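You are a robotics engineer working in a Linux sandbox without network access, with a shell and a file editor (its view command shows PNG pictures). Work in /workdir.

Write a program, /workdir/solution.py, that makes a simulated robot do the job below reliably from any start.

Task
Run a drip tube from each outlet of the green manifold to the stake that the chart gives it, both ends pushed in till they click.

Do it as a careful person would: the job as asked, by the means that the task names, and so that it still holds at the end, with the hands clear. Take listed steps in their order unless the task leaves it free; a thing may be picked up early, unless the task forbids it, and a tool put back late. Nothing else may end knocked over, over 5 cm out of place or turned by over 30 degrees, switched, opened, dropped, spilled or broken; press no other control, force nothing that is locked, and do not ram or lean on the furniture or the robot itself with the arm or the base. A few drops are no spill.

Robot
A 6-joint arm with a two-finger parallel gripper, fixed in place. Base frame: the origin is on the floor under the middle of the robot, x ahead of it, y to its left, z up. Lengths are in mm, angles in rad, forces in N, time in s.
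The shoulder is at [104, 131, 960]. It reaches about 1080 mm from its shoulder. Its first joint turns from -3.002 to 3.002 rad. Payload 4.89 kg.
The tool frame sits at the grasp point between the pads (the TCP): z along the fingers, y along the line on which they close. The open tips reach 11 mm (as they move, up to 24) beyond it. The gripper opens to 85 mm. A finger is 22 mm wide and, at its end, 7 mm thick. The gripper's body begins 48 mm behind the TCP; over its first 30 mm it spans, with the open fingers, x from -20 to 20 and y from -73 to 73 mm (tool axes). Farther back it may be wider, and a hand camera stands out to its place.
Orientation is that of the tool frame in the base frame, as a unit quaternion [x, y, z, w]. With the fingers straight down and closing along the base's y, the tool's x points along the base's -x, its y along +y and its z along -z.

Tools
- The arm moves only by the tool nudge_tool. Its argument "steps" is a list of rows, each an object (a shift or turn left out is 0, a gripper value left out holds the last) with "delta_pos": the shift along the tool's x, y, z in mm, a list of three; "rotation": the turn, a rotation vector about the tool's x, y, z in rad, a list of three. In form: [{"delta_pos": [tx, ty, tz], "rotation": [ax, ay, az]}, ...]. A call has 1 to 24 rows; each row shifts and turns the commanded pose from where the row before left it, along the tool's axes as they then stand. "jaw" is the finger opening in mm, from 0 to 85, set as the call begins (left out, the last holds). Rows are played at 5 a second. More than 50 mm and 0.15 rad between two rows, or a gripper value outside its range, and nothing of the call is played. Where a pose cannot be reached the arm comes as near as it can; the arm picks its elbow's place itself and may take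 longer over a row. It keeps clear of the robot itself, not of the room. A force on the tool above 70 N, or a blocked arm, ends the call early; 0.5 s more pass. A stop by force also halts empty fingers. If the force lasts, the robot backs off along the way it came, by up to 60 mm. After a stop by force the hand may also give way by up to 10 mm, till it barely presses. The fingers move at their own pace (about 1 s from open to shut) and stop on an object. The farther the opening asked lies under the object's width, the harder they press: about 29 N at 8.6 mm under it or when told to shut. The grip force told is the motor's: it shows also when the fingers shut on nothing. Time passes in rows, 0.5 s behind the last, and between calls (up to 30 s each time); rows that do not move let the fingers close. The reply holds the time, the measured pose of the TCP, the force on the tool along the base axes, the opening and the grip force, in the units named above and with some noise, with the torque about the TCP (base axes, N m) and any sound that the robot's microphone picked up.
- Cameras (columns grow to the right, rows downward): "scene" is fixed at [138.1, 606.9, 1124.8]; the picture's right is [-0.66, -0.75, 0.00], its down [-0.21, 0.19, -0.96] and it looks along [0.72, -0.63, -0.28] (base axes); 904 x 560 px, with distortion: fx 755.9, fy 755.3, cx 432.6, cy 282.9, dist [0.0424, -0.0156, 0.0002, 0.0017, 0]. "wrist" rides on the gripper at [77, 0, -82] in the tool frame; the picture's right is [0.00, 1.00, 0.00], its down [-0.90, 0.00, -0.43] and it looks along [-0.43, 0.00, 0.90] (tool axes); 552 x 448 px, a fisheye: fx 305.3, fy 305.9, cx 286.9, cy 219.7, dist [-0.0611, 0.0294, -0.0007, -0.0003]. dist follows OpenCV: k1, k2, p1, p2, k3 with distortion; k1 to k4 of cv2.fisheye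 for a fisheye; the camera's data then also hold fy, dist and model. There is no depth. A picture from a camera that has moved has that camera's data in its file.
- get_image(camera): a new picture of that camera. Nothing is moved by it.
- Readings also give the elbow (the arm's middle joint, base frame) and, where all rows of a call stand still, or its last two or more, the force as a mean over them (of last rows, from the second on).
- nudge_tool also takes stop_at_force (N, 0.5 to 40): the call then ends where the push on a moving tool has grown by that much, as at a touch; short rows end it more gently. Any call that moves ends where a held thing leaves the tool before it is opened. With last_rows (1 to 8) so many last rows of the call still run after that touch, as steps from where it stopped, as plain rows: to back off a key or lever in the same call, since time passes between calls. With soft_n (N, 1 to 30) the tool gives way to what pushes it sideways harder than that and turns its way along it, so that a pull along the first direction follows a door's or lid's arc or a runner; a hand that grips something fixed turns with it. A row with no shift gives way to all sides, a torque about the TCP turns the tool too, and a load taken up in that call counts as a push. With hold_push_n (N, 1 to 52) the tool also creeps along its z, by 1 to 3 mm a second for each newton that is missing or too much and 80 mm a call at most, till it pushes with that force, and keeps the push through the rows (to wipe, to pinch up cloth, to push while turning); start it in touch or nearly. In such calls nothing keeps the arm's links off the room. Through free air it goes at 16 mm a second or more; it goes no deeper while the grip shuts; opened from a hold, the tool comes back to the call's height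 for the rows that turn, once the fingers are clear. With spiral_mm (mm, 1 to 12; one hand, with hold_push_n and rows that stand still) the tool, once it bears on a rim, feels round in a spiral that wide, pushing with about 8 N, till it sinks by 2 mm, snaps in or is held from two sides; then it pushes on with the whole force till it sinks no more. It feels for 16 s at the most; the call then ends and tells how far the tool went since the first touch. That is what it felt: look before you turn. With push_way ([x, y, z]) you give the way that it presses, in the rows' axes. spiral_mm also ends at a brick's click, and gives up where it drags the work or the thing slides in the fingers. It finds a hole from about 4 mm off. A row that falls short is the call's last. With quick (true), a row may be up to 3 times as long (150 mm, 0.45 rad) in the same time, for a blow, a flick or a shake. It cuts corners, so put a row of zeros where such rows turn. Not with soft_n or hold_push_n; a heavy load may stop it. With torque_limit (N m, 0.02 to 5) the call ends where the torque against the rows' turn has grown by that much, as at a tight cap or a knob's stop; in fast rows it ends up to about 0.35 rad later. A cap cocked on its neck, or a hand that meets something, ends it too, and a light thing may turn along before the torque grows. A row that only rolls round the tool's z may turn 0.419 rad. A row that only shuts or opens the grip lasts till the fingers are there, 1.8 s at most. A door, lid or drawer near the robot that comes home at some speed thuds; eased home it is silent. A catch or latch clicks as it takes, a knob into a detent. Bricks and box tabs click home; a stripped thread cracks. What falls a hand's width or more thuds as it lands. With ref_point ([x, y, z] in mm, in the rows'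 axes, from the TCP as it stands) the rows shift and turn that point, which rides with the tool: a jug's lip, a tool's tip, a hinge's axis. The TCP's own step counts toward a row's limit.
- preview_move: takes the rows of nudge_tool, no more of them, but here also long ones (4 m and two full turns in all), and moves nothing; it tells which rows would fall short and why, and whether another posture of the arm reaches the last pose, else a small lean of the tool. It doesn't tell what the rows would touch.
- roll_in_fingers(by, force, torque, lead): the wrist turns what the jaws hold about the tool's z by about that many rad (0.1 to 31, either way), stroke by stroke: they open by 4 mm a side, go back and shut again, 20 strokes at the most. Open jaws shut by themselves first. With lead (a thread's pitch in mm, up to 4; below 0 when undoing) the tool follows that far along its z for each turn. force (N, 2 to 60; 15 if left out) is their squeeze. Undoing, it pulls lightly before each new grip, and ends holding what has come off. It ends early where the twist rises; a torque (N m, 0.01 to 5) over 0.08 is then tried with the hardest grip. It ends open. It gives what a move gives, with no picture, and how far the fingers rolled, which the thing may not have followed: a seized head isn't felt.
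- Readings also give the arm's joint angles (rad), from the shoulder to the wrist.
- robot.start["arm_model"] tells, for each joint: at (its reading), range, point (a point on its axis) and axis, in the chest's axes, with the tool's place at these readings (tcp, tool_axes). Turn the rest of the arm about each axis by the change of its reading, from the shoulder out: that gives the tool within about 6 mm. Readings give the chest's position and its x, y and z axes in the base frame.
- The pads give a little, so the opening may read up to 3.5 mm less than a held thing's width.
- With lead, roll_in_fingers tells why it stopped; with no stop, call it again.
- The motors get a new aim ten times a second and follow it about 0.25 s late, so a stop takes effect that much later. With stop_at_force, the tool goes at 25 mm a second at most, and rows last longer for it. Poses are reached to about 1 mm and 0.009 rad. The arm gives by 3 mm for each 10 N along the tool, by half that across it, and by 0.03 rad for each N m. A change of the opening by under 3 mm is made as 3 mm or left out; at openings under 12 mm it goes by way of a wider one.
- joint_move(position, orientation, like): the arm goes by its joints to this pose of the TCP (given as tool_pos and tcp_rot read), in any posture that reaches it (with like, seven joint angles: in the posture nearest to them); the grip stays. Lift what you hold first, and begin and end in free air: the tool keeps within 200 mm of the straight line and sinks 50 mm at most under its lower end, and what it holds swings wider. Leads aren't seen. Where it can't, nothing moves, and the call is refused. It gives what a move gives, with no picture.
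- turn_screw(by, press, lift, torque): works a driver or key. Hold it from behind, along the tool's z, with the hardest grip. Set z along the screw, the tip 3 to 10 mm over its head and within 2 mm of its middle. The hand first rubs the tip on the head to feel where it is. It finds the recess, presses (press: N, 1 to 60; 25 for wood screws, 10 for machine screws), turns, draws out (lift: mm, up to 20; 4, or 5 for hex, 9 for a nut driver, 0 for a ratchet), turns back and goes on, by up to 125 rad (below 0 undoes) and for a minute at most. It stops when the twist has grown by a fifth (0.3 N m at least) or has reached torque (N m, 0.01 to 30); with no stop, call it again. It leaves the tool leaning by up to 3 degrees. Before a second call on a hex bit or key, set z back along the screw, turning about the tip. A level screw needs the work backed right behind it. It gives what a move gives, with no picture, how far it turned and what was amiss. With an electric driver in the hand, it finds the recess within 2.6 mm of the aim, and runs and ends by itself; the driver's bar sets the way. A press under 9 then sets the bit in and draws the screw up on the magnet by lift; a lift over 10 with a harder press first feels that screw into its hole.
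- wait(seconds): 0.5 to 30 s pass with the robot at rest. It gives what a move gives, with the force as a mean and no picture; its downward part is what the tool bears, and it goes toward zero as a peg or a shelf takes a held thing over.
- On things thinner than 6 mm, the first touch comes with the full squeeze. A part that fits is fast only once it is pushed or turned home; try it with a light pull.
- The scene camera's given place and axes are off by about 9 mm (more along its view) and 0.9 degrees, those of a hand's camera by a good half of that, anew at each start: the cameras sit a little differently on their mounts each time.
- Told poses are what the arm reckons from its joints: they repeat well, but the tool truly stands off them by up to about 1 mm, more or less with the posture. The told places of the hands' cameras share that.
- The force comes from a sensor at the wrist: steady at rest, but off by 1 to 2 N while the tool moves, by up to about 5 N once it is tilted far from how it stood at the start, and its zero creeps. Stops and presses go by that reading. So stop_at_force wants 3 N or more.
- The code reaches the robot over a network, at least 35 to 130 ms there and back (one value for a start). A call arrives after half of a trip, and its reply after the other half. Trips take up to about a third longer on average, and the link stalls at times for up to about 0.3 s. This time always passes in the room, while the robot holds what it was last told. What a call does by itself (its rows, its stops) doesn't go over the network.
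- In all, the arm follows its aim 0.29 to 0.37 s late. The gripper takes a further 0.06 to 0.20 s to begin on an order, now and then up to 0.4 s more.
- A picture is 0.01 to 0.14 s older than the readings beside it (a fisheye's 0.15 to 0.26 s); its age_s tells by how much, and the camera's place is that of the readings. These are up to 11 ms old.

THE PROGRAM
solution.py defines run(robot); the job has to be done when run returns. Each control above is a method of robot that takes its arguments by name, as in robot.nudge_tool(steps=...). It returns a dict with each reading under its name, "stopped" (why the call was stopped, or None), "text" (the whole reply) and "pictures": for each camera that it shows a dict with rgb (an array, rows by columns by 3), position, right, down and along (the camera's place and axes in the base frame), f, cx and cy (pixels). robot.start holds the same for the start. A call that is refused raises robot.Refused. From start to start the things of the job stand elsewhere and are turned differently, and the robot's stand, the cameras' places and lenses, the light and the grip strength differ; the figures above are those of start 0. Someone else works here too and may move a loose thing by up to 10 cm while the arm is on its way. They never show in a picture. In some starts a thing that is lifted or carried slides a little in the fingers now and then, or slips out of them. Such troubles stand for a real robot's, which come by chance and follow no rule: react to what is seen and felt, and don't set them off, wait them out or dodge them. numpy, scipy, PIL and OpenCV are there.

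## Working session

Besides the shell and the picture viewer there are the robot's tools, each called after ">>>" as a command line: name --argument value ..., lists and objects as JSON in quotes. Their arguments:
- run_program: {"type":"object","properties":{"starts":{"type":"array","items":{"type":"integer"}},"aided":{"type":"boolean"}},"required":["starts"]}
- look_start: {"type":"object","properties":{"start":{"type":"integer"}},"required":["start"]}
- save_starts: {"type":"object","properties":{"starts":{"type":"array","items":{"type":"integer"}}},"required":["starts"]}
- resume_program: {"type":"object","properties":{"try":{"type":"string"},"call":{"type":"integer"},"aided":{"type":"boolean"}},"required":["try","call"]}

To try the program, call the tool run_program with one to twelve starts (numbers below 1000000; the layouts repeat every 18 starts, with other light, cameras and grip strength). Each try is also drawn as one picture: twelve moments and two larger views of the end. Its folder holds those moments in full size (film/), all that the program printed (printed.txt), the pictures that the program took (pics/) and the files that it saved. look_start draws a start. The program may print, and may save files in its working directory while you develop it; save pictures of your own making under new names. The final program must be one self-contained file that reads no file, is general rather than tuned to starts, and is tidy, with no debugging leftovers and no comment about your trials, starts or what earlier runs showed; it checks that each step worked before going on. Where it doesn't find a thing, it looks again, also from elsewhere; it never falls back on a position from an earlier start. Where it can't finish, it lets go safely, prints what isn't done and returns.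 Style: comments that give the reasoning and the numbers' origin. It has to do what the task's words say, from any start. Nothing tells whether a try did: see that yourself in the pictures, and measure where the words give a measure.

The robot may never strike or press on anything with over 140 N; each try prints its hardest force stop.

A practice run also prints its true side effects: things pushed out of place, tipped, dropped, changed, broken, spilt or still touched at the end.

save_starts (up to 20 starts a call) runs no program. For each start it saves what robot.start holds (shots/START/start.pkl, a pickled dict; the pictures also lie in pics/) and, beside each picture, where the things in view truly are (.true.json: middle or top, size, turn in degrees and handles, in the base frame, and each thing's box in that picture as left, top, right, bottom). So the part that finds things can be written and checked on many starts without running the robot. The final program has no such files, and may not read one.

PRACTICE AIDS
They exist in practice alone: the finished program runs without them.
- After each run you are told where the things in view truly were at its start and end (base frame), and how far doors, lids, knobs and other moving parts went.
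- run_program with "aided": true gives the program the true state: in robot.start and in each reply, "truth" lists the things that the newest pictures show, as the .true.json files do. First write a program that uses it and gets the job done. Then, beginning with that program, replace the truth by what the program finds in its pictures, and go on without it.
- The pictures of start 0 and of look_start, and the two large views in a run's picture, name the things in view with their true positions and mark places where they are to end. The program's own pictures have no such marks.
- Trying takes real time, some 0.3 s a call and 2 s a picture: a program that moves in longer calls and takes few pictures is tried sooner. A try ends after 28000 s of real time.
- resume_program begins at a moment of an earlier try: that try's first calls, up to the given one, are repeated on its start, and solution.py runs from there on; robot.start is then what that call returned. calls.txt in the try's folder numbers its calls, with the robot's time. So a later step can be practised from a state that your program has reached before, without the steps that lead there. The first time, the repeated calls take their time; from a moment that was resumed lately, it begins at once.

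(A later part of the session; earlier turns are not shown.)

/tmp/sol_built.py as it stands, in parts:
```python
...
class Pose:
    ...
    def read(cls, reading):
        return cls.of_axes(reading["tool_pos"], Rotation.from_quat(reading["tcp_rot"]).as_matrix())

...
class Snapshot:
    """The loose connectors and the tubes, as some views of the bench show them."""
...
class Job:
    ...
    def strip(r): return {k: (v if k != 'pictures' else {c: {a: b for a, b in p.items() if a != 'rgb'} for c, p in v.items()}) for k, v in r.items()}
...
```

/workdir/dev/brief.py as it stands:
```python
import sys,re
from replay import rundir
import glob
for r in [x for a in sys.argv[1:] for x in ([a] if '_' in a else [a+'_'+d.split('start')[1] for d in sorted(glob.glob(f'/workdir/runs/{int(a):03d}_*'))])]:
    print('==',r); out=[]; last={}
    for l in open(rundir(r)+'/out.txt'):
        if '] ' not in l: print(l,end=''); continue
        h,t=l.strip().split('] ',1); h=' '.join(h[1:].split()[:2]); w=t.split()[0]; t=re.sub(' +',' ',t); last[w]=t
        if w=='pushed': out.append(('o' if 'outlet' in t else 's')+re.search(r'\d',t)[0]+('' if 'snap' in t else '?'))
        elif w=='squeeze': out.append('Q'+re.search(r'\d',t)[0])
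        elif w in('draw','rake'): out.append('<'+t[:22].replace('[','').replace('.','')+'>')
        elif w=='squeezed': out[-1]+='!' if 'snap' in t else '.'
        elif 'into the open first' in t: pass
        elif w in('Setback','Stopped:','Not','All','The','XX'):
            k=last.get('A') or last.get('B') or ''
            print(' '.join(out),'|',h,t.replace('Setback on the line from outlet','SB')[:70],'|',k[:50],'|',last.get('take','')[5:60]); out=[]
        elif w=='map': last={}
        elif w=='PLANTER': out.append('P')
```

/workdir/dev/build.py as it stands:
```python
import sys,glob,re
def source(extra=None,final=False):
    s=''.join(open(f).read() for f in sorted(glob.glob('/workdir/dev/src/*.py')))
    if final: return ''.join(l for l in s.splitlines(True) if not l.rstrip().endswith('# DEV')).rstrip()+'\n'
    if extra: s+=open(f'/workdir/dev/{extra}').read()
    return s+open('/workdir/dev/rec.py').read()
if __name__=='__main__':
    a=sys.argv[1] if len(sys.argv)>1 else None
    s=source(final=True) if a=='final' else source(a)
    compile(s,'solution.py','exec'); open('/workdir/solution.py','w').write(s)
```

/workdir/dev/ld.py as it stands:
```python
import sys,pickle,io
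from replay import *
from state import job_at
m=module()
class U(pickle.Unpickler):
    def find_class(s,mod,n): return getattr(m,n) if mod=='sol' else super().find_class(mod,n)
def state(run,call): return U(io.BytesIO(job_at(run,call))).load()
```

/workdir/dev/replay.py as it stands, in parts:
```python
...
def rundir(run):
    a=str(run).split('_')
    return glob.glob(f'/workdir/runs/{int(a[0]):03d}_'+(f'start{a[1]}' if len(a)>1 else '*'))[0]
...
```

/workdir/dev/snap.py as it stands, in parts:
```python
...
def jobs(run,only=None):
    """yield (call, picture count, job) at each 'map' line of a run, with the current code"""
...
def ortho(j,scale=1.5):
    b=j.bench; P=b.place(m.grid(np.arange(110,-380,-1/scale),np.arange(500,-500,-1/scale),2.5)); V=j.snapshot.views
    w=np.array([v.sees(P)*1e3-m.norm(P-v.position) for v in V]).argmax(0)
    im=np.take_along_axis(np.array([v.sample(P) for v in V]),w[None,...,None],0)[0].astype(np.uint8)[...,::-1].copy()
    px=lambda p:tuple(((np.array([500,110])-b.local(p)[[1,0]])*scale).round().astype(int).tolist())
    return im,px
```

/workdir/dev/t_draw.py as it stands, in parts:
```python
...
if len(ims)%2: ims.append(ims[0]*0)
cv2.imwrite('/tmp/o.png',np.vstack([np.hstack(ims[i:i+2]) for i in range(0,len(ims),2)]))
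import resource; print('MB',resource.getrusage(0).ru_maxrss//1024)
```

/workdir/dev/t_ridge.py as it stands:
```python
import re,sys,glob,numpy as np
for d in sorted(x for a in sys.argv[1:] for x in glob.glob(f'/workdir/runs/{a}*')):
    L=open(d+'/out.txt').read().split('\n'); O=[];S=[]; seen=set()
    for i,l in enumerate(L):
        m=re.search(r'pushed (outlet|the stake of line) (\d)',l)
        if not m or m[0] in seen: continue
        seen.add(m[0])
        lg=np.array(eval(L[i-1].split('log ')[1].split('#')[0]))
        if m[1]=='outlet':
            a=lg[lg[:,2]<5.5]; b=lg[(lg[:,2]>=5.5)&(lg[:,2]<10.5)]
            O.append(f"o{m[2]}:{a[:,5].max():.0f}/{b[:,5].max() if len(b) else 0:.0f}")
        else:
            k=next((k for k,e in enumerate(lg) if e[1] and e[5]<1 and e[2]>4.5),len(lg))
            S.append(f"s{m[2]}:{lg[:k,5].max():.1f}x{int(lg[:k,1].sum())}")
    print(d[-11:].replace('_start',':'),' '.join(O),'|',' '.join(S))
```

```bash
cd /workdir/dev && python3 brief.py 41; python3 t_ridge.py 041
```

```text
== 41_20
o3 s3 o5 s5 o6 s6 o4 s4 o1 s1 o2 s2 | c770 p148 All lines are run, and every end has clicked. |  | 
== 41_24
<draw 26 99 -36 220 > o3 s3 o5 s5 o6 s6? P o4 P s4? P P o1 P P s1 P P | c760 p147 SB 2: the connector did not go in. | A [-259. 217. 6.] [-243. -204. 6.] 51 0 wait 1 [1] | True 12.9 [0.49 0. 0.78] tilt 4 roll 0 collar -18.25
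P P o2 P P s2 P P Q6! Q4! | c959 p192 All lines are run, and every end has clicked. |  | 
== 41_44
 | c57 p25 SB 3: the connector sits badly in the fingers. | A [-77. 170. 6.] [ -82. -283. 6.] 83 0 wait 3 [3,  | True 12.9 [-0.62 -0. 3.78] tilt 4 roll 0 collar -17.5
o3 s3 o5 s5 | c328 p75 SB 6: the connector sits badly in the fingers. | A [-47. 120. 6.] [-110. -334. 6.] 97 16 wait 1 [1, | True 12.9 [0.51 0. 3.95] tilt 14 roll -5 collar -18.5
o6 s6 o4 s4 <draw 0 0 -27 249 6> o1 s1 o2 s2 | c874 p172 All lines are run, and every end has clicked. |  | 
== 41_46
<rake 10 -30 132 2]> o3 s3 o5 s5 o6 s6 <draw 16 43 -68 161 > o4 s4 o1 s1 <draw 31 123 -71 206> | c795 p163 SB 2: the connector sits badly in the fingers. | A [-89. 353. 6.] [-195. -85. 6.] 44 0 wait 0 [0] | True 12.8 [-1.13 -0. 3.54] tilt 4 roll -10 collar -19.5
o2 s2 | c929 p189 All lines are run, and every end has clicked. |  | 
== 41_49
<draw 0 0 -25 94 6]> o3 s3 <draw 0 0 -63 228 6> o5 s5 o6 s6? P <draw 217 163 -110 38> | c550 p113 SB 4: the fingers did not get hold of one thing alone. | A [-97. 200. 6.] [-117. -257. 6.] 376 108 wait 0 [ | True 0.0 [0.79 0. 4.76] tilt 4 roll 0 collar -16.5
P <draw 221 147 -110 54> | c576 p122 SB 4: the fingers did not get hold of one thing alone. | A [-96. 199. 6.] [-117. -256. 6.] 390 120 wait 0 [ | True 0.0 [0.77 0. 5.08] tilt 4 roll 0 collar -16.0
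P <draw 240 0 -96 200 > P o4 P s4 P <draw 0 0 -114 304 6> P o1 P s1 P o2 P s2? P P Q6! Q2! | c1155 p229 All lines are run, and every end has clicked. |  | 
== 41_50
o3 s3 o5 s5 o6 s6 o4 s4 <draw 0 0 -52 258 6> o1 s1 o2 s2 | c797 p156 All lines are run, and every end has clicked. |  | 
== 41_53
o3 s3 o5 s5 o6 s6? P o4 P s4 P <draw 53 179 -82 39 > P <draw 37 147 -108 71> P <draw 175 179 -139 64> P <draw 245 179 -159 62> | c731 p155 SB 1: the tube is caught. | A [-110. 232. 6.] [-106. -209. 6.] 406 184 wait 0  | True 4.4 [0.19 0. 3.59] tilt 4 roll 0 collar None
P P o1 P s1? P P o2 P P s2? P P Q6..! Q1! Q2.! | c1138 p239 All lines are run, and every end has clicked. |  | 
== 41_65
o3 s3 o5 s5 o6 s6 <draw 35 139 -78 46 > o4 s4 <draw 11 35 -79 203 > o1 s1 o2 s2 | c844 p172 All lines are run, and every end has clicked. |  | 
041:20 o3:7/18 o5:8/18 o6:7/20 o4:7/18 o1:7/18 o2:7/19 | s3:1.8x0 s5:3.0x0 s6:1.5x0 s4:2.1x0 s1:2.7x0 s2:2.7x1
041:24 o3:8/20 o5:10/20 o6:7/21 o4:8/20 o1:7/20 o2:7/20 | s3:2.9x0 s5:2.5x0 s6:1.6x1 s4:4.2x0 s1:3.0x0 s2:4.4x10
041:44 o3:14/21 o5:9/20 o6:14/20 o4:8/22 o1:10/21 o2:15/22 | s3:2.9x1 s5:2.9x2 s6:3.6x6 s4:3.9x2 s1:3.1x1 s2:3.8x0
041:46 o3:5/18 o5:4/18 o6:6/16 o4:5/16 o1:6/18 o2:3/18 | s3:3.7x3 s5:4.0x3 s6:2.7x1 s4:4.1x4 s1:2.7x0 s2:2.6x0
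041:49 o3:16/24 o5:13/24 o6:10/20 o4:20/29 o1:9/22 o2:10/19 | s3:4.1x4 s5:3.9x3 s6:4.5x4 s4:4.2x3 s1:3.1x4 s2:4.5x8
041:50 o3:9/20 o5:16/25 o6:11/20 o4:13/24 o1:11/20 o2:14/20 | s3:3.1x0 s5:3.5x0 s6:2.6x5 s4:2.7x1 s1:2.7x0 s2:2.9x1
041:53 o3:21/25 o5:16/26 o6:4/11 o4:12/23 o1:18/24 o2:4/11 | s3:4.1x2 s5:4.4x4 s6:11.7x16 s4:3.4x0 s1:3.3x2 s2:9.1x18
041:65 o3:3/7 o5:3/9 o6:3/8 o4:3/15 o1:3/7 o2:3/7 | s3:2.6x0 s5:3.1x1 s6:2.6x3 s4:2.8x1 s1:2.7x0 s2:2.6x3
```

```bash
cd /workdir/dev && cat > alog.py <<'EOF'
import sys,re
from replay import rundir
for r in sys.argv[1:]:
    print('==',r)
    for l in open(rundir(r)+'/out.txt'):
        if '] ' not in l: continue
        h,t=l.strip().split('] ',1); t=re.sub(r'\[ ','[',re.sub(' +',' ',t)).replace('. ',' ').replace('.]',']'); w=t.split()[0]
        if w=='A': print('\n'+' '.join(h[1:].split()[:2]),t,end='')
        elif w in('draw','rake','put'): print(' |',t[:34],end='')
        elif w=='pushed' and 'outlet' in t: print(' |',t[7:15],end='')
    print()
EOF
python3 alog.py 41_53 41_49 41_46 41_65 41_44 41_50; cat > slog.py <<'EOF'
import re,sys,glob
for d in sorted(x for a in sys.argv[1:] for x in glob.glob(f'/workdir/runs/{a}*')):
    L=open(d+'/out.txt').read().split('\n')
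    for i,l in enumerate(L):
        if ('pushed ' in l and 'snap' not in l) or ' failed ' in l:
            lg=eval(l.split('failed ')[1] if ' failed ' in l else L[i-1].split('log ')[1].split('#')[0])
            t=[x for x in L[:i] if '] take' in x][-1]
            print(d[-11:],l.split(']')[0],re.sub(' +',' ',l.split('pushed')[-1])[:40] if 'pushed' in l else 'FAILED',re.sub(' +',' ',t.split('take')[1]),L[i-1].split('#')[-1][-8:])
            print('    ',' '.join(f"{'t' if e[1] else ''}{e[2]}:{e[5]}" for e in lg if e[2]>-0.5 or e[5]>1.5)[:520])
EOF
python3 slog.py 041
```

```text
== 41_53

c45 p22 A [-5 194 6] [-85 -244 6] 151 None wait 0 [0, 3, 3, 4, 4, 5] | put down [-210 -80 6.5]
c80 p30 A [-179 375 6] [-210 -80 6] -32 0 wait 6 [3, 4, 4, 5, 6, 6] | outlet 3
c211 p51 A [-165 251 6] [-185 -206 6] 91 0 wait 3 [2, 3, 3, 4, 5] | outlet 5
c342 p72 A [1 -114 6] [-216 -126 6] 150 None wait 0 [0, 1, 2, 3] | put down [-230 -200 6.5]
c376 p80 A [-175 248 6] [-229 -199 6] -132 0 wait 2 [1, 2, 2, 3] | outlet 6
c500 p102 A [-168 134 6] [-180 -308 6] 17 0 wait 0 [0, 1, 2] | outlet 4
c629 p125 A [-81 215 6] [-134 -239 6] 213 164 wait 0 [0, 1] | draw 53 179 [-82 39 6] | put down [-130 61 6.5]
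c659 p134 A [-102 217 6] [-134 -240 6] -3 56 wait 0 [0, 1] | draw 37 147 [-108 71 6] | put down [-150 93 6.5]
c689 p143 A [-128 242 6] [-131 -211 6] 155 228 wait 0 [0, 1] | draw 175 179 [-139 64 6] | put down [-170 61 6.5]
c719 p152 A [-110 232 6] [-106 -209 6] 406 184 wait 0 [0, 1] | draw 245 179 [-159 62 6] | put down [-159.15 61.71 6.5 ]
c749 p161 A [-125 -117 6] [-84 323 6] 163 448 wait 0 [0, 0, 0, 1] | put down [-230 -40 6.5]
c786 p170 A [-147 216 6] [-98 -208 6] 15 0 wait 0 [0, 0, 2, 2] | outlet 1
c931 p194 A [-199 404 6] [-230 -41 6] 45 0 wait 1 [1] | outlet 2
== 41_49

c45 p22 A [-26 94 6] [-59 -363 6] 228 0 wait 3 [3, 3, 3, 4, 4, 6] | draw 0 0 [-25 94 6] | put down [-170 160 6.5]
c72 p30 A [-179 160 6] [-34 -272 6] -83 12 wait 3 [3, 3, 3, 4, 4, 6] | outlet 3
c197 p51 A [-64 229 6] [-84 -227 6] 206 0 wait 2 [2, 2, 3, 3, 5] | draw 0 0 [-63 228 6] | put down [-170 240 6.5]
c224 p59 A [-171 241 6] [-76 -206 6] -108 0 wait 3 [2, 3, 3, 3, 5] | outlet 5
c365 p80 A [-139 305 6] [-265 -116 6] 214 96 wait 2 [1, 2, 2, 4] | put down [-230 -200 6.5]
c400 p88 A [-165 137 6] [-177 -320 6] 82 20 wait 1 [1, 1, 2, 2] | outlet 6
c539 p110 A [-97 200 6] [-117 -257 6] 376 108 wait 0 [0, 1, 1] | draw 217 163 [-110 38 6]
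c565 p119 A [-96 199 6] [-117 -256 6] 390 120 wait 0 [0, 1, 1] | draw 221 147 [-110 54 6]
c591 p128 A [-96 200 6] [-117 -257 6] 384 112 wait 0 [0, 1, 1] | draw 240 0 [-96 200 6] | put down [-150 200 6.5]
c620 p137 A [-151 201 6] [-121 -253 6] -185 0 wait 0 [0, 1, 1] | outlet 4
c787 p160 A [-115 305 6] [-158 -150 6] 11 0 wait 0 [0, 0] | draw 0 0 [-114 304 6] | put down [-150 320 6.5]
c816 p169 A [-181 255 6] [-229 -199 6] 18 0 wait 0 [0, 1] | outlet 1
c966 p192 A [-151 320 6] [-146 -138 6] 15 0 wait 0 [0] | outlet 2
== 41_46

c45 p22 A [-37 200 6] [-49 -244 6] 454 None wait 0 [0, 3, 3, 4, 5, 6] | rake 10 [-30 132 2] 32
c70 p31 A [-155 285 6] [-263 -157 6] 115 0 wait 4 [3, 3, 3, 4, 5, 6] | outlet 3
c191 p52 A [-129 138 6] [-277 -257 6] 111 24 wait 2 [2, 2, 2, 4, 5] | outlet 5
c316 p73 A [-85 155 6] [-94 -303 6] 183 380 wait 1 [1, 1, 3, 4] | put down [-190 -280 6.5]
c351 p81 A [-194 178 6] [-192 -281 6] 44 0 wait 1 [1, 1, 3, 4] | outlet 6
c479 p102 A [-68 203 6] [-48 -244 6] 173 116 wait 0 [0, 2, 3] | draw 16 43 [-68 161 6] | put down [-130 157 6.5]
c506 p110 A [-133 198 6] [-42 -240 6] -187 0 wait 0 [0, 2, 3] | outlet 4
c636 p131 A [-254 111 6] [-237 -347 6] 75 0 wait 2 [1, 2] | outlet 1
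c756 p152 A [-44 322 6] [-204 -101 6] 187 None wait 0 [0] | draw 31 123 [-71 206 6] | put down [-110 277 6.5]
c783 p160 A [-89 353 6] [-195 -85 6] 44 0 wait 0 [0] | put down [-150 360 6.5]
c810 p168 A [-142 360 6] [-181 -86 6] -186 0 wait 0 [0] | outlet 2
== 41_65

c45 p22 A [-59 297 6] [-114 -153 6] 156 None wait 0 [0, 3, 3, 4, 4, 6] | put down [-130 -80 6.5]
c80 p30 A [-214 368 6] [-126 -81 6] -29 0 wait 6 [3, 3, 4, 4, 6, 6] | outlet 3
c201 p51 A [-165 101 6] [-162 -354 6] 67 0 wait 2 [2, 2, 3, 3, 5] | outlet 5
c318 p72 A [-173 249 6] [-225 -207 6] 67 0 wait 2 [1, 2, 2, 4] | outlet 6
c435 p93 A [-88 184 6] [-59 -274 6] 194 248 wait 0 [0, 1, 3] | draw 35 139 [-78 46 6] | put down [-130 61 6.5]
c463 p101 A [-143 196 6] [-93 -258 6] -186 0 wait 0 [0, 1, 3] | outlet 4
c587 p122 A [-67 236 6] [-194 -203 6] 171 None wait 0 [0, 2] | draw 11 35 [-79 203 6] | put down [-150 245 6.5]
c614 p130 A [-121 260 6] [-182 -193 6] -188 0 wait 0 [0, 2] | outlet 1
c730 p151 A [-262 254 6] [-255 -200 6] 51 0 wait 1 [1] | outlet 2
== 41_44

c45 p22 A [-77 170 6] [-82 -283 6] 83 0 wait 3 [3, 3, 3, 4, 5, 6] | put down [-110 160 6.5]
c72 p30 A [-111 161 6] [-79 -290 6] -114 0 wait 3 [3, 3, 3, 4, 5, 6] | outlet 3
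c194 p51 A [-139 90 6] [-167 -366 6] 64 0 wait 2 [2, 2, 3, 4, 5] | outlet 5
c316 p72 A [-47 120 6] [-110 -334 6] 97 16 wait 1 [1, 2, 3, 4] | put down [-110 160 6.5]
c343 p80 A [-113 159 6] [-104 -299 6] -164 0 wait 1 [1, 2, 3, 4] | outlet 6
c475 p101 A [-65 377 6] [-208 -40 6] 81 0 wait 3 [1, 2, 3] | outlet 4
c603 p122 A [-28 250 6] [-53 -207 6] 153 0 wait 0 [0, 1] | draw 0 0 [-27 249 6] | put down [-110 240 6.5]
c630 p130 A [-114 240 6] [-51 -212 6] -189 0 wait 0 [0, 1] | outlet 1
c754 p151 A [-52 326 6] [-187 -107 6] 40 0 wait 0 [0] | outlet 2
== 41_50

c45 p22 A [-92 192 6] [-174 -254 6] 84 0 wait 3 [3, 3, 4, 4, 6, 6] | outlet 3
c160 p43 A [-116 252 6] [-178 -201 6] 87 0 wait 3 [2, 3, 3, 5, 5] | outlet 5
c282 p64 A [-187 310 6] [-188 -147 6] 119 0 wait 4 [1, 2, 4, 4] | outlet 6
c403 p85 A [-151 96 6] [-204 -359 6] 15 0 wait 0 [0, 1, 3] | outlet 4
c526 p106 A [-53 258 6] [-73 -200 6] 155 0 wait 0 [0, 2] | draw 0 0 [-52 258 6] | put down [-110 280 6.5]
c553 p114 A [-114 280 6] [-68 -175 6] -189 0 wait 0 [0, 2] | outlet 1
c673 p135 A [-253 249 6] [-270 -195 6] 50 0 wait 1 [1] | outlet 2
041_start24 [c415 p88 1083s  the stake of line 6 15.2 slid -1.25 [14  True 12.9 [-0.2 -0. 0.7] tilt 12 roll 0 collar -20.0  -20 12
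     0.2:-0.0 0.2:0.0 1.2:-0.2 2.1:-0.2 3.2:-0.1 3.2:-0.5 3.9:0.4 4.7:1.6 t5.4:1.3 t6.8:-0.5 t7.1:1.1 t7.8:1.2 t8.5:0.8 t9.1:2.0 t10.0:1.5 t10.5:0.9 t11.3:4.0 t11.6:1.9 t12.1:2.8 t13.1:1.7 t13.5:4.2 t14.4:2.2 t15.2:1.7
041_start24 [c553 p111 1428s  the stake of line 4 10.3 slid -0.25 [ 9  True 12.9 [0.3 0. 0.95] tilt 4 roll 0 collar -19.25  -20 20
     -0.1:-0.1 0.1:-0.6 0.5:2.2 0.6:3.1 -0.0:2.2 -0.0:4.2 0.6:-0.2 0.6:-0.1 1.4:1.7 1.9:2.4 3.1:1.5 3.8:3.1 t5.3:0.4 t5.4:0.1 t5.7:3.2 t6.0:3.5 t6.5:4.8 t6.5:4.2 t6.9:4.4 t7.3:4.5 t8.3:4.8 t9.2:4.2 t9.8:4.7 t10.3:4.2
041_start24 [c758 p147 1930s FAILED  True 12.9 [0.49 0. 0.78] tilt 4 roll 0 collar -18.25 7  0.  ]
     -0.2:0.9 -0.2:1.0 0.4:1.7 0.6:2.7 -0.6:3.5 -0.3:0.2 0.5:1.3 0.9:2.8 0.0:0.5 0.0:0.5 1.0:3.3 -0.3:2.4 -0.3:3.7 -1.0:3.5 -0.8:4.3
041_start49 [c524 p104 1372s  the stake of line 6 13.3 slid -0.25 [11  True 12.9 [-0.28 -0. 1.37] tilt 4 roll 0 collar -18.25  -20 20
     0.6:0.4 0.7:0.4 2.2:0.6 2.6:1.5 2.9:2.4 3.6:2.9 t4.6:3.1 t4.9:4.5 t4.9:3.1 t6.2:1.1 t6.7:-0.1 t7.3:1.3 t8.5:-2.5 t8.5:0.1 t8.7:3.9 t8.8:5.1 t8.9:4.5 t9.1:4.0 t9.3:4.6 t9.6:7.7 t9.6:6.5 t10.1:7.5 t10.4:8.5 t10.9:9.3 t11.5:9.2 t13.3:6.4
041_start49 [c1091 p209 2773s  the stake of line 2 12.3 slid 0.25 [11.  False 12.9 [1.44 0. 0.25] tilt 4 roll 0 collar -19.0  -20 20
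     0.2:1.0 1.1:-0.0 1.6:0.2 1.6:0.1 2.7:3.5 t2.9:1.0 t3.3:1.1 t3.9:0.9 t4.6:4.1 t4.6:4.3 t4.4:4.5 t5.8:1.0 t5.9:1.4 t7.0:0.4 t7.3:3.6 t7.4:4.0 t7.8:0.5 t8.2:3.8 t8.2:3.5 t8.5:2.5 t8.9:6.0 t8.9:5.6 t9.1:5.5 t9.5:5.5 t10.4:5.9 t10.8:7.7 t12.3:5.7
041_start53 [c485 p96 1303s  the stake of line 6 8.9 slid 0.0 [ 8.78  False 12.9 [ 0.68 -0. -0.18] tilt 4 roll 0 collar -20.0  -20 20
     0.4:-0.5 0.4:-0.5 1.6:-0.3 1.8:2.7 t2.8:0.1 t3.3:0.7 t3.5:3.6 t3.7:3.8 t4.4:5.0 t4.6:4.5 t4.9:4.8 t5.2:5.2 t6.3:5.1 t7.1:5.7 t7.4:5.6 t7.7:6.2 t8.0:9.2 t8.4:9.3 t8.7:11.7 t8.9:8.9
041_start53 [c914 p187 2381s  the stake of line 1 10.4 slid -0.5 [10.  True 12.9 [0.6 0. 0.6] tilt 4 roll 0 collar -19.25  -20 20
     -0.3:-0.1 -0.4:-0.1 0.6:0.0 1.5:0.9 1.5:1.4 2.2:1.6 2.6:2.5 t3.6:3.3 t3.6:0.9 t5.1:-0.9 t5.3:0.2 t5.7:-0.0 t6.5:3.8 t6.5:4.1 t6.6:3.7 t7.0:4.2 t7.3:4.0 t7.8:4.0 t8.2:6.9 t8.5:6.9 t10.4:3.0
041_start53 [c1046 p212 2716s  the stake of line 2 9.2 slid 0.0 [ 8.14  True 12.9 [-0.67 0. 0.77] tilt 4 roll 0 collar -18.75  -20 20
     -0.2:0.6 0.7:0.5 1.1:0.7 1.4:2.7 t2.3:4.4 t2.4:4.1 t2.5:4.6 t2.7:5.0 t2.8:5.2 t3.3:8.2 t3.4:4.7 t3.9:7.7 t3.9:8.0 t5.4:3.6 t5.9:3.5 t6.5:7.5 t6.7:7.7 t7.1:7.7 t7.6:8.8 t8.3:7.9 t8.8:9.1 t9.2:8.9
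```

```bash
cd /workdir/dev && cat > om.py <<'EOF'
# RUN:call,call ... -> overhead mosaics at those maps
from snap import *
ims=[]
m.Snapshot.__init__=lambda s,b,v:s.__dict__.update(bench=b,views=v)
for arg in sys.argv[1:]:
    run,calls=arg.split(':'); calls=[int(x) for x in calls.split(',')]
    for c,p,j in jobs(run,lambda k,c,j:c in calls):
        im,px=ortho(j,0.72); cv2.putText(im,f'{run}:{c}',(4,16),0,.5,(0,255,255)); ims.append(im[40:])
if len(ims)%2: ims.append(ims[0]*0)
cv2.imwrite('/tmp/o.png',np.vstack([np.hstack(ims[i:i+2]) for i in range(0,len(ims),2)]))
EOF
grep -oE "^\[c[0-9]+ p[0-9]+ [0-9]+s\] map" ../runs/041_start53/out.txt | cut -d' ' -f1 | tr '\n' ' '; python3 om.py 41_53:211,342,376,500,629,689,749,786 >/dev/null
```

```text
[c45 [c80 [c139 [c211 [c268 [c342 [c376 [c427 [c498 [c557 [c627 [c657 [c687 [c717 [c747 [c784 [c857 [c927 [c981 [c1059 [c1138 
```

View /tmp/o.png

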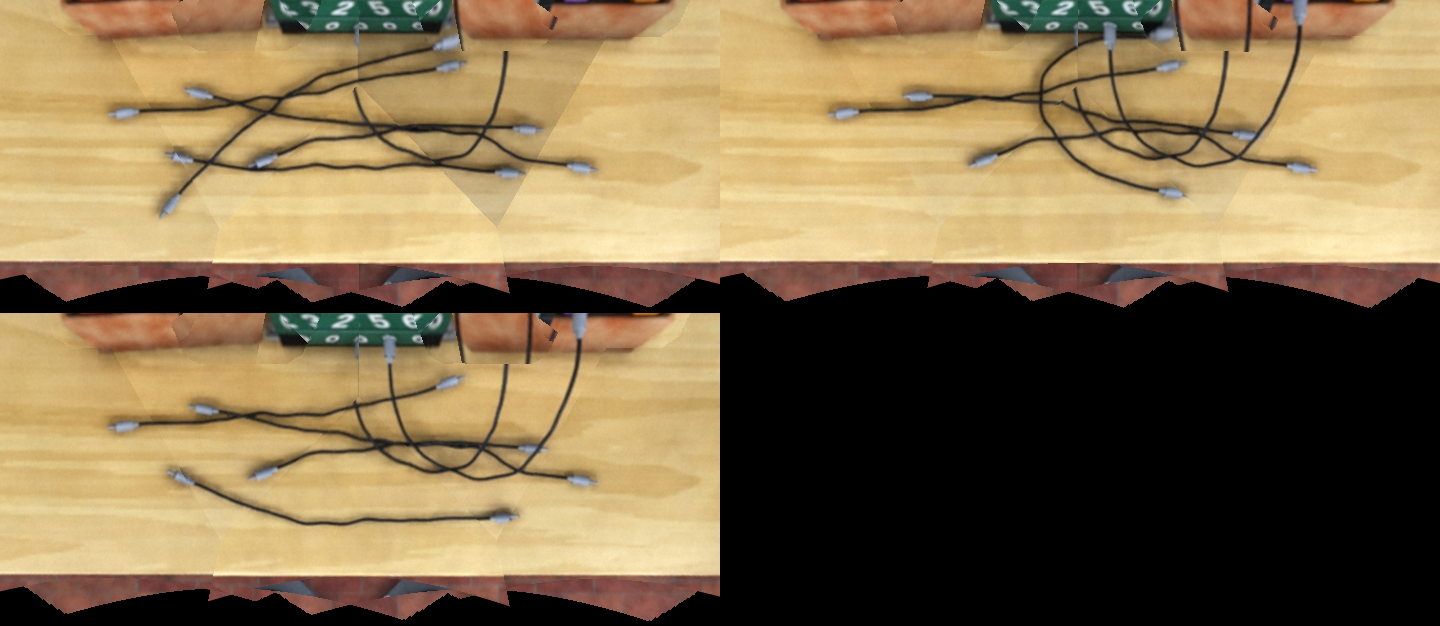

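```bash
cd /workdir/dev; cp -r src src_041; wc -l src/*; cat src/10_head.py src/20_arm.py
```

```text
   83 src/10_head.py
  149 src/20_arm.py
  257 src/30_view.py
  153 src/40_connector.py
  196 src/50_bench.py
  167 src/60_eyes.py
  650 src/70_job.py
 1655 total
"""Run a drip tube from each outlet of the manifold to the stake that the chart gives it.

Lengths are in mm, angles in rad and forces in N. Positions are in the base frame.
"""
import copy
import itertools

import cv2
import numpy as np
from scipy import ndimage
from scipy.optimize import least_squares, linear_sum_assignment
from scipy.spatial.transform import Rotation

DEG = np.pi / 180
UP = np.array([0.0, 0.0, 1.0])

# Nominal sizes of the parts, measured in pictures. They differ by some percent, so they
# only guide searches and set clearances; whatever has to fit is measured on the spot.
LINES = 6
OUTLET_PITCH, OUTLET_HEIGHT = 36.0, 40.0
STAKE_HALF = 13.0
TUBE_LENGTH = 428.0
# A connector along its axis, from the middle of its body: collar, body and barb.
COLLAR_END, BODY_HALF, BARB_TIP = -19.0, 11.0, 23.0
COLLAR_RADIUS, BODY_RADIUS, BARB_RADIUS, TUBE_RADIUS = 3.7, 6.5, 2.3, 2.5
BARB = BARB_TIP - BODY_HALF
# This deep in a hole, the barb is past the first of its two ridges and stays by itself.
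FIRST_RIDGE = 5.8
# From the rear face of a connector that is in so far to the back of the stake's head.
SPAN = BODY_HALF + BARB_TIP - FIRST_RIDGE + 2 * STAKE_HALF

# The hand, measured in pictures: where the nearly shut fingers end along the tool's z, half
# their width, and the opening with which a connector is taken. Opened to SPAN they are shorter.
FINGER_END, FINGER_HALF, JAW_OPEN, SPAN_FINGER_END = 23.4, 11.0, 22.0, 19.3
# Its outline at that opening: height over the fingertips, front x, rear x, half span along y.
HAND = np.array([(0, -11, 11, 19), (7, -11, 11, 24), (36, -11, 11, 25), (46, -14, 14, 43), (85, -19, 19, 64),
                 (101, -19, 19, 64), (103, -56, 100, 64), (150, -56, 100, 50)], float)
# The hand camera's place in the tool frame and its lean toward the fingers, from the robot's data.
CAMERA, CAMERA_LEAN = np.array([77.0, 0.0, -82.0]), np.arcsin(0.43)
# The arm gives this many mm for each N of a level push.
GIVE = 0.3
# With the TCP this high over the bench, the fingertips clear the stakes (115) and their plants.
TRAVEL_HEIGHT = 165.0
# A tube that hangs from the fingers ends this far under the TCP.
HANGING = TUBE_LENGTH + 57


class Trouble(Exception):
    """A step did not work out."""


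def ahead(heading):
    """Level unit vector along a heading."""
    return np.array([np.cos(heading), np.sin(heading), 0.0])


def left(heading):
    """Level unit vector to the left of a heading."""
    return ahead(heading + np.pi / 2)


def frame(heading):
    """Rows: ahead, left and up."""
    return np.array([ahead(heading), left(heading), UP])


def grid(*ranges):
    """All combinations of the values, as an array of points."""
    return np.stack(np.meshgrid(*ranges, indexing="ij"), -1).squeeze().astype(float)


def heading_of(vector):
    return np.arctan2(vector[1], vector[0])


def wrap(angle):
    return (angle + np.pi) % (2 * np.pi) - np.pi


def norm(vectors):
    return np.linalg.norm(vectors, axis=-1)


# ---------------------------------------------------------------------------- the arm

class Pose:
    """A pose of the tool. The hand faces along `heading`, its camera behind it; `tilt` swings
    the fingertips forward from straight down, and `roll` swings them to the left."""

    def __init__(self, position, heading, tilt=0.0, roll=0.0):
        self.position = np.array(position, float)
        self.heading, self.tilt, self.roll = heading, tilt, roll
        turn = Rotation.from_euler("ZXY", [heading, roll, -tilt])
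        self.axes = turn.as_matrix() * [-1, 1, -1]

    @classmethod
    def of_axes(cls, position, axes):
        heading, roll, back = Rotation.from_matrix(axes * [-1, 1, -1]).as_euler("ZXY")
        return cls(position, heading, -back, roll)

    @classmethod
    def read(cls, reading):
        return cls.of_axes(reading["tool_pos"], Rotation.from_quat(reading["tcp_rot"]).as_matrix())

    def turned(self, pivot, rotation_vector):
        turn = Rotation.from_rotvec(rotation_vector).as_matrix()
        return Pose.of_axes(pivot + turn @ (self.position - pivot), turn @ self.axes)

    def at(self, position):
        return Pose(position, self.heading, self.tilt, self.roll)

    def shifted(self, shift):
        return self.at(self.position + shift)

    def at_height(self, z):
        return self.at([*self.position[:2], z])

    def carrying(self, tool_point):
        """The pose that brings this point of the tool, not the TCP, to the position."""
        return self.shifted(-self.axes @ tool_point)

    def point(self, tool_points):
        return self.position + np.asarray(tool_points) @ self.axes.T


class Arm:
    """Turns poses into rows of nudge_tool. Rows count from the commanded pose, which no
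    reading tells, so it is kept here as `aim`."""

    STILL = {"delta_pos": [0, 0, 0]}

    def __init__(self, robot):
        self.robot = robot
        self.reading = robot.start
        self.aim = Pose.read(robot.start)
        self.heard = ""
        model = robot.start["arm_model"]
        point, axis = np.array(model["point"]), np.array(model["axis"])
        self.shoulder = point[0] + robot.start["chest position"]
        self.hand_length = (model["tcp"] - point[5]) @ axis[6]
        self.wrist_length = abs((point[6] - point[5]) @ axis[5])
        self.side_offset = (point[5] - point[0]) @ axis[1]
        self.length = norm(np.cross(point[[3, 4]] - point[[1, 3]], axis[1])).sum()
        self.turn_limit = model["range"][6][1]

    @property
    def pose(self):
        return Pose.read(self.reading)

    @property
    def opening(self):
        return self.reading["opening"]

    @property
    def force(self):
        return np.array(self.reading.get("mean force", self.reading["contact_force"]))

    def _plane(self, pose):
        """The wrist's middle as seen from the shoulder, and the heading of the arm's plane."""
        wrist = pose.position - self.hand_length * pose.axes[:, 2] - self.shoulder
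        return wrist, heading_of(wrist) - np.arcsin(min(1, self.side_offset / norm(wrist[:2])))

    def spare_reach(self, pose):
        """By how much upper arm and forearm are short of being stretched straight."""
        wrist, plane = self._plane(pose)
        link = np.cross(pose.axes[:, 2], left(plane))
        return self.length - norm(wrist - self.wrist_length * link / norm(link))

    def can_approach(self, pose):
        """Whether the hand can come to a pose from 80 mm back along its fingers."""
        return self.spare_reach(pose) > 8 and self.spare_reach(pose.carrying([0, 0, 80])) > 4

    def within_reach(self, pose, spare=10):
        """The pose, drawn back toward the shoulder if the arm is too short for it."""
        while self.spare_reach(pose) < spare:
            pose = pose.shifted(-ahead(heading_of(pose.position - self.shoulder)))
        return pose

    def heading_toward(self, pose, side):
        """The pose's heading as near as the last joint allows. Pointing back at the robot, the hand
        keeps to the given side, since the way round by the other would coil a plugged tube."""
        plane = self._plane(pose)[1]
        turn = wrap(pose.heading - plane - side * 45 * DEG) + side * 45 * DEG
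        return plane + np.clip(turn, 0.2 - self.turn_limit, self.turn_limit - 0.2)

    def _angles(self, pose):
        """Heading, tilt and roll, the heading counted so that the last joint stays in range."""
        plane = self._plane(pose)[1]
        limit = self.turn_limit - 0.05
        return np.array([plane + np.clip(wrap(pose.heading - plane), -limit, limit), pose.tilt, pose.roll])

    def move(self, *way, step=48.0, turn_step=0.145, rest=0, **options):
        """Go straight from pose to pose and stand for `rest` rows. False if stopped or out of reach."""
        poses = [self.aim]
        for goal in way:
            start, a, b = poses[-1].position, self._angles(poses[-1]), self._angles(goal)
            turn = np.abs(b - a).sum()
            count = int(max(1, np.ceil(norm(goal.position - start) / step), np.ceil(turn / turn_step)))
            for t in np.arange(1, count + 1) / count:
                poses.append(Pose(start + t * (goal.position - start), *(a + t * (b - a))))
        rows = [{"delta_pos": ((q.position - p.position) @ p.axes).tolist(),
                 "rotation": Rotation.from_matrix(p.axes.T @ q.axes).as_rotvec().round(7).tolist()}
                for p, q in zip(poses, poses[1:])] + [self.STILL] * rest
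        for first in range(0, len(rows), 24):
            self.reading = self.robot.nudge_tool(steps=rows[first:first + 24], **options)
            self.heard += self.reading.get("heard", "")
            self.aim = poses[min(first + 24, len(poses) - 1)]
            stopped = self.reading["stopped"]
            astray = "out of reach" in self.reading["text"] or not np.allclose(self.pose.axes, self.aim.axes, atol=0.1)
            if stopped or astray:
                turned = astray or "measured one" in stopped or not np.allclose(poses[0].axes, self.aim.axes, atol=1e-4)
                self.aim = self.pose if turned else self.aim.at(self.pose.position)
                return False
        # Each pose is reached with a scatter under 1 mm, which is averaged; more is a real offset.
        error = self.pose.position - self.aim.position
        if "hold_push_n" in options:
            self.aim = self.aim.shifted(error)
        elif way and norm(self.force) < 4:
            self.aim = self.aim.shifted(error * (1.0 if norm(error) > 2.5 else 0.25))
        return True

    def glide(self, goal, rows, arch=0.0):
        """Go over an arch with a smooth start and stop, so that a hanging tube does not swing."""
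        start, a, b = self.aim.position, self._angles(self.aim), self._angles(goal)
        return self.move(*(Pose(start + t * (goal.position - start) + 4 * t * (1 - t) * arch * UP, *(a + t * (b - a)))
                           for t in (1 - np.cos(np.linspace(0, np.pi, rows + 1)[1:])) / 2))

    def grip(self, jaw):
        """Set the opening and wait for the fingers, which take 5 rows from open to shut."""
        self.move(rest=2 + int(abs(self.opening - jaw) / 17), jaw=jaw)
```

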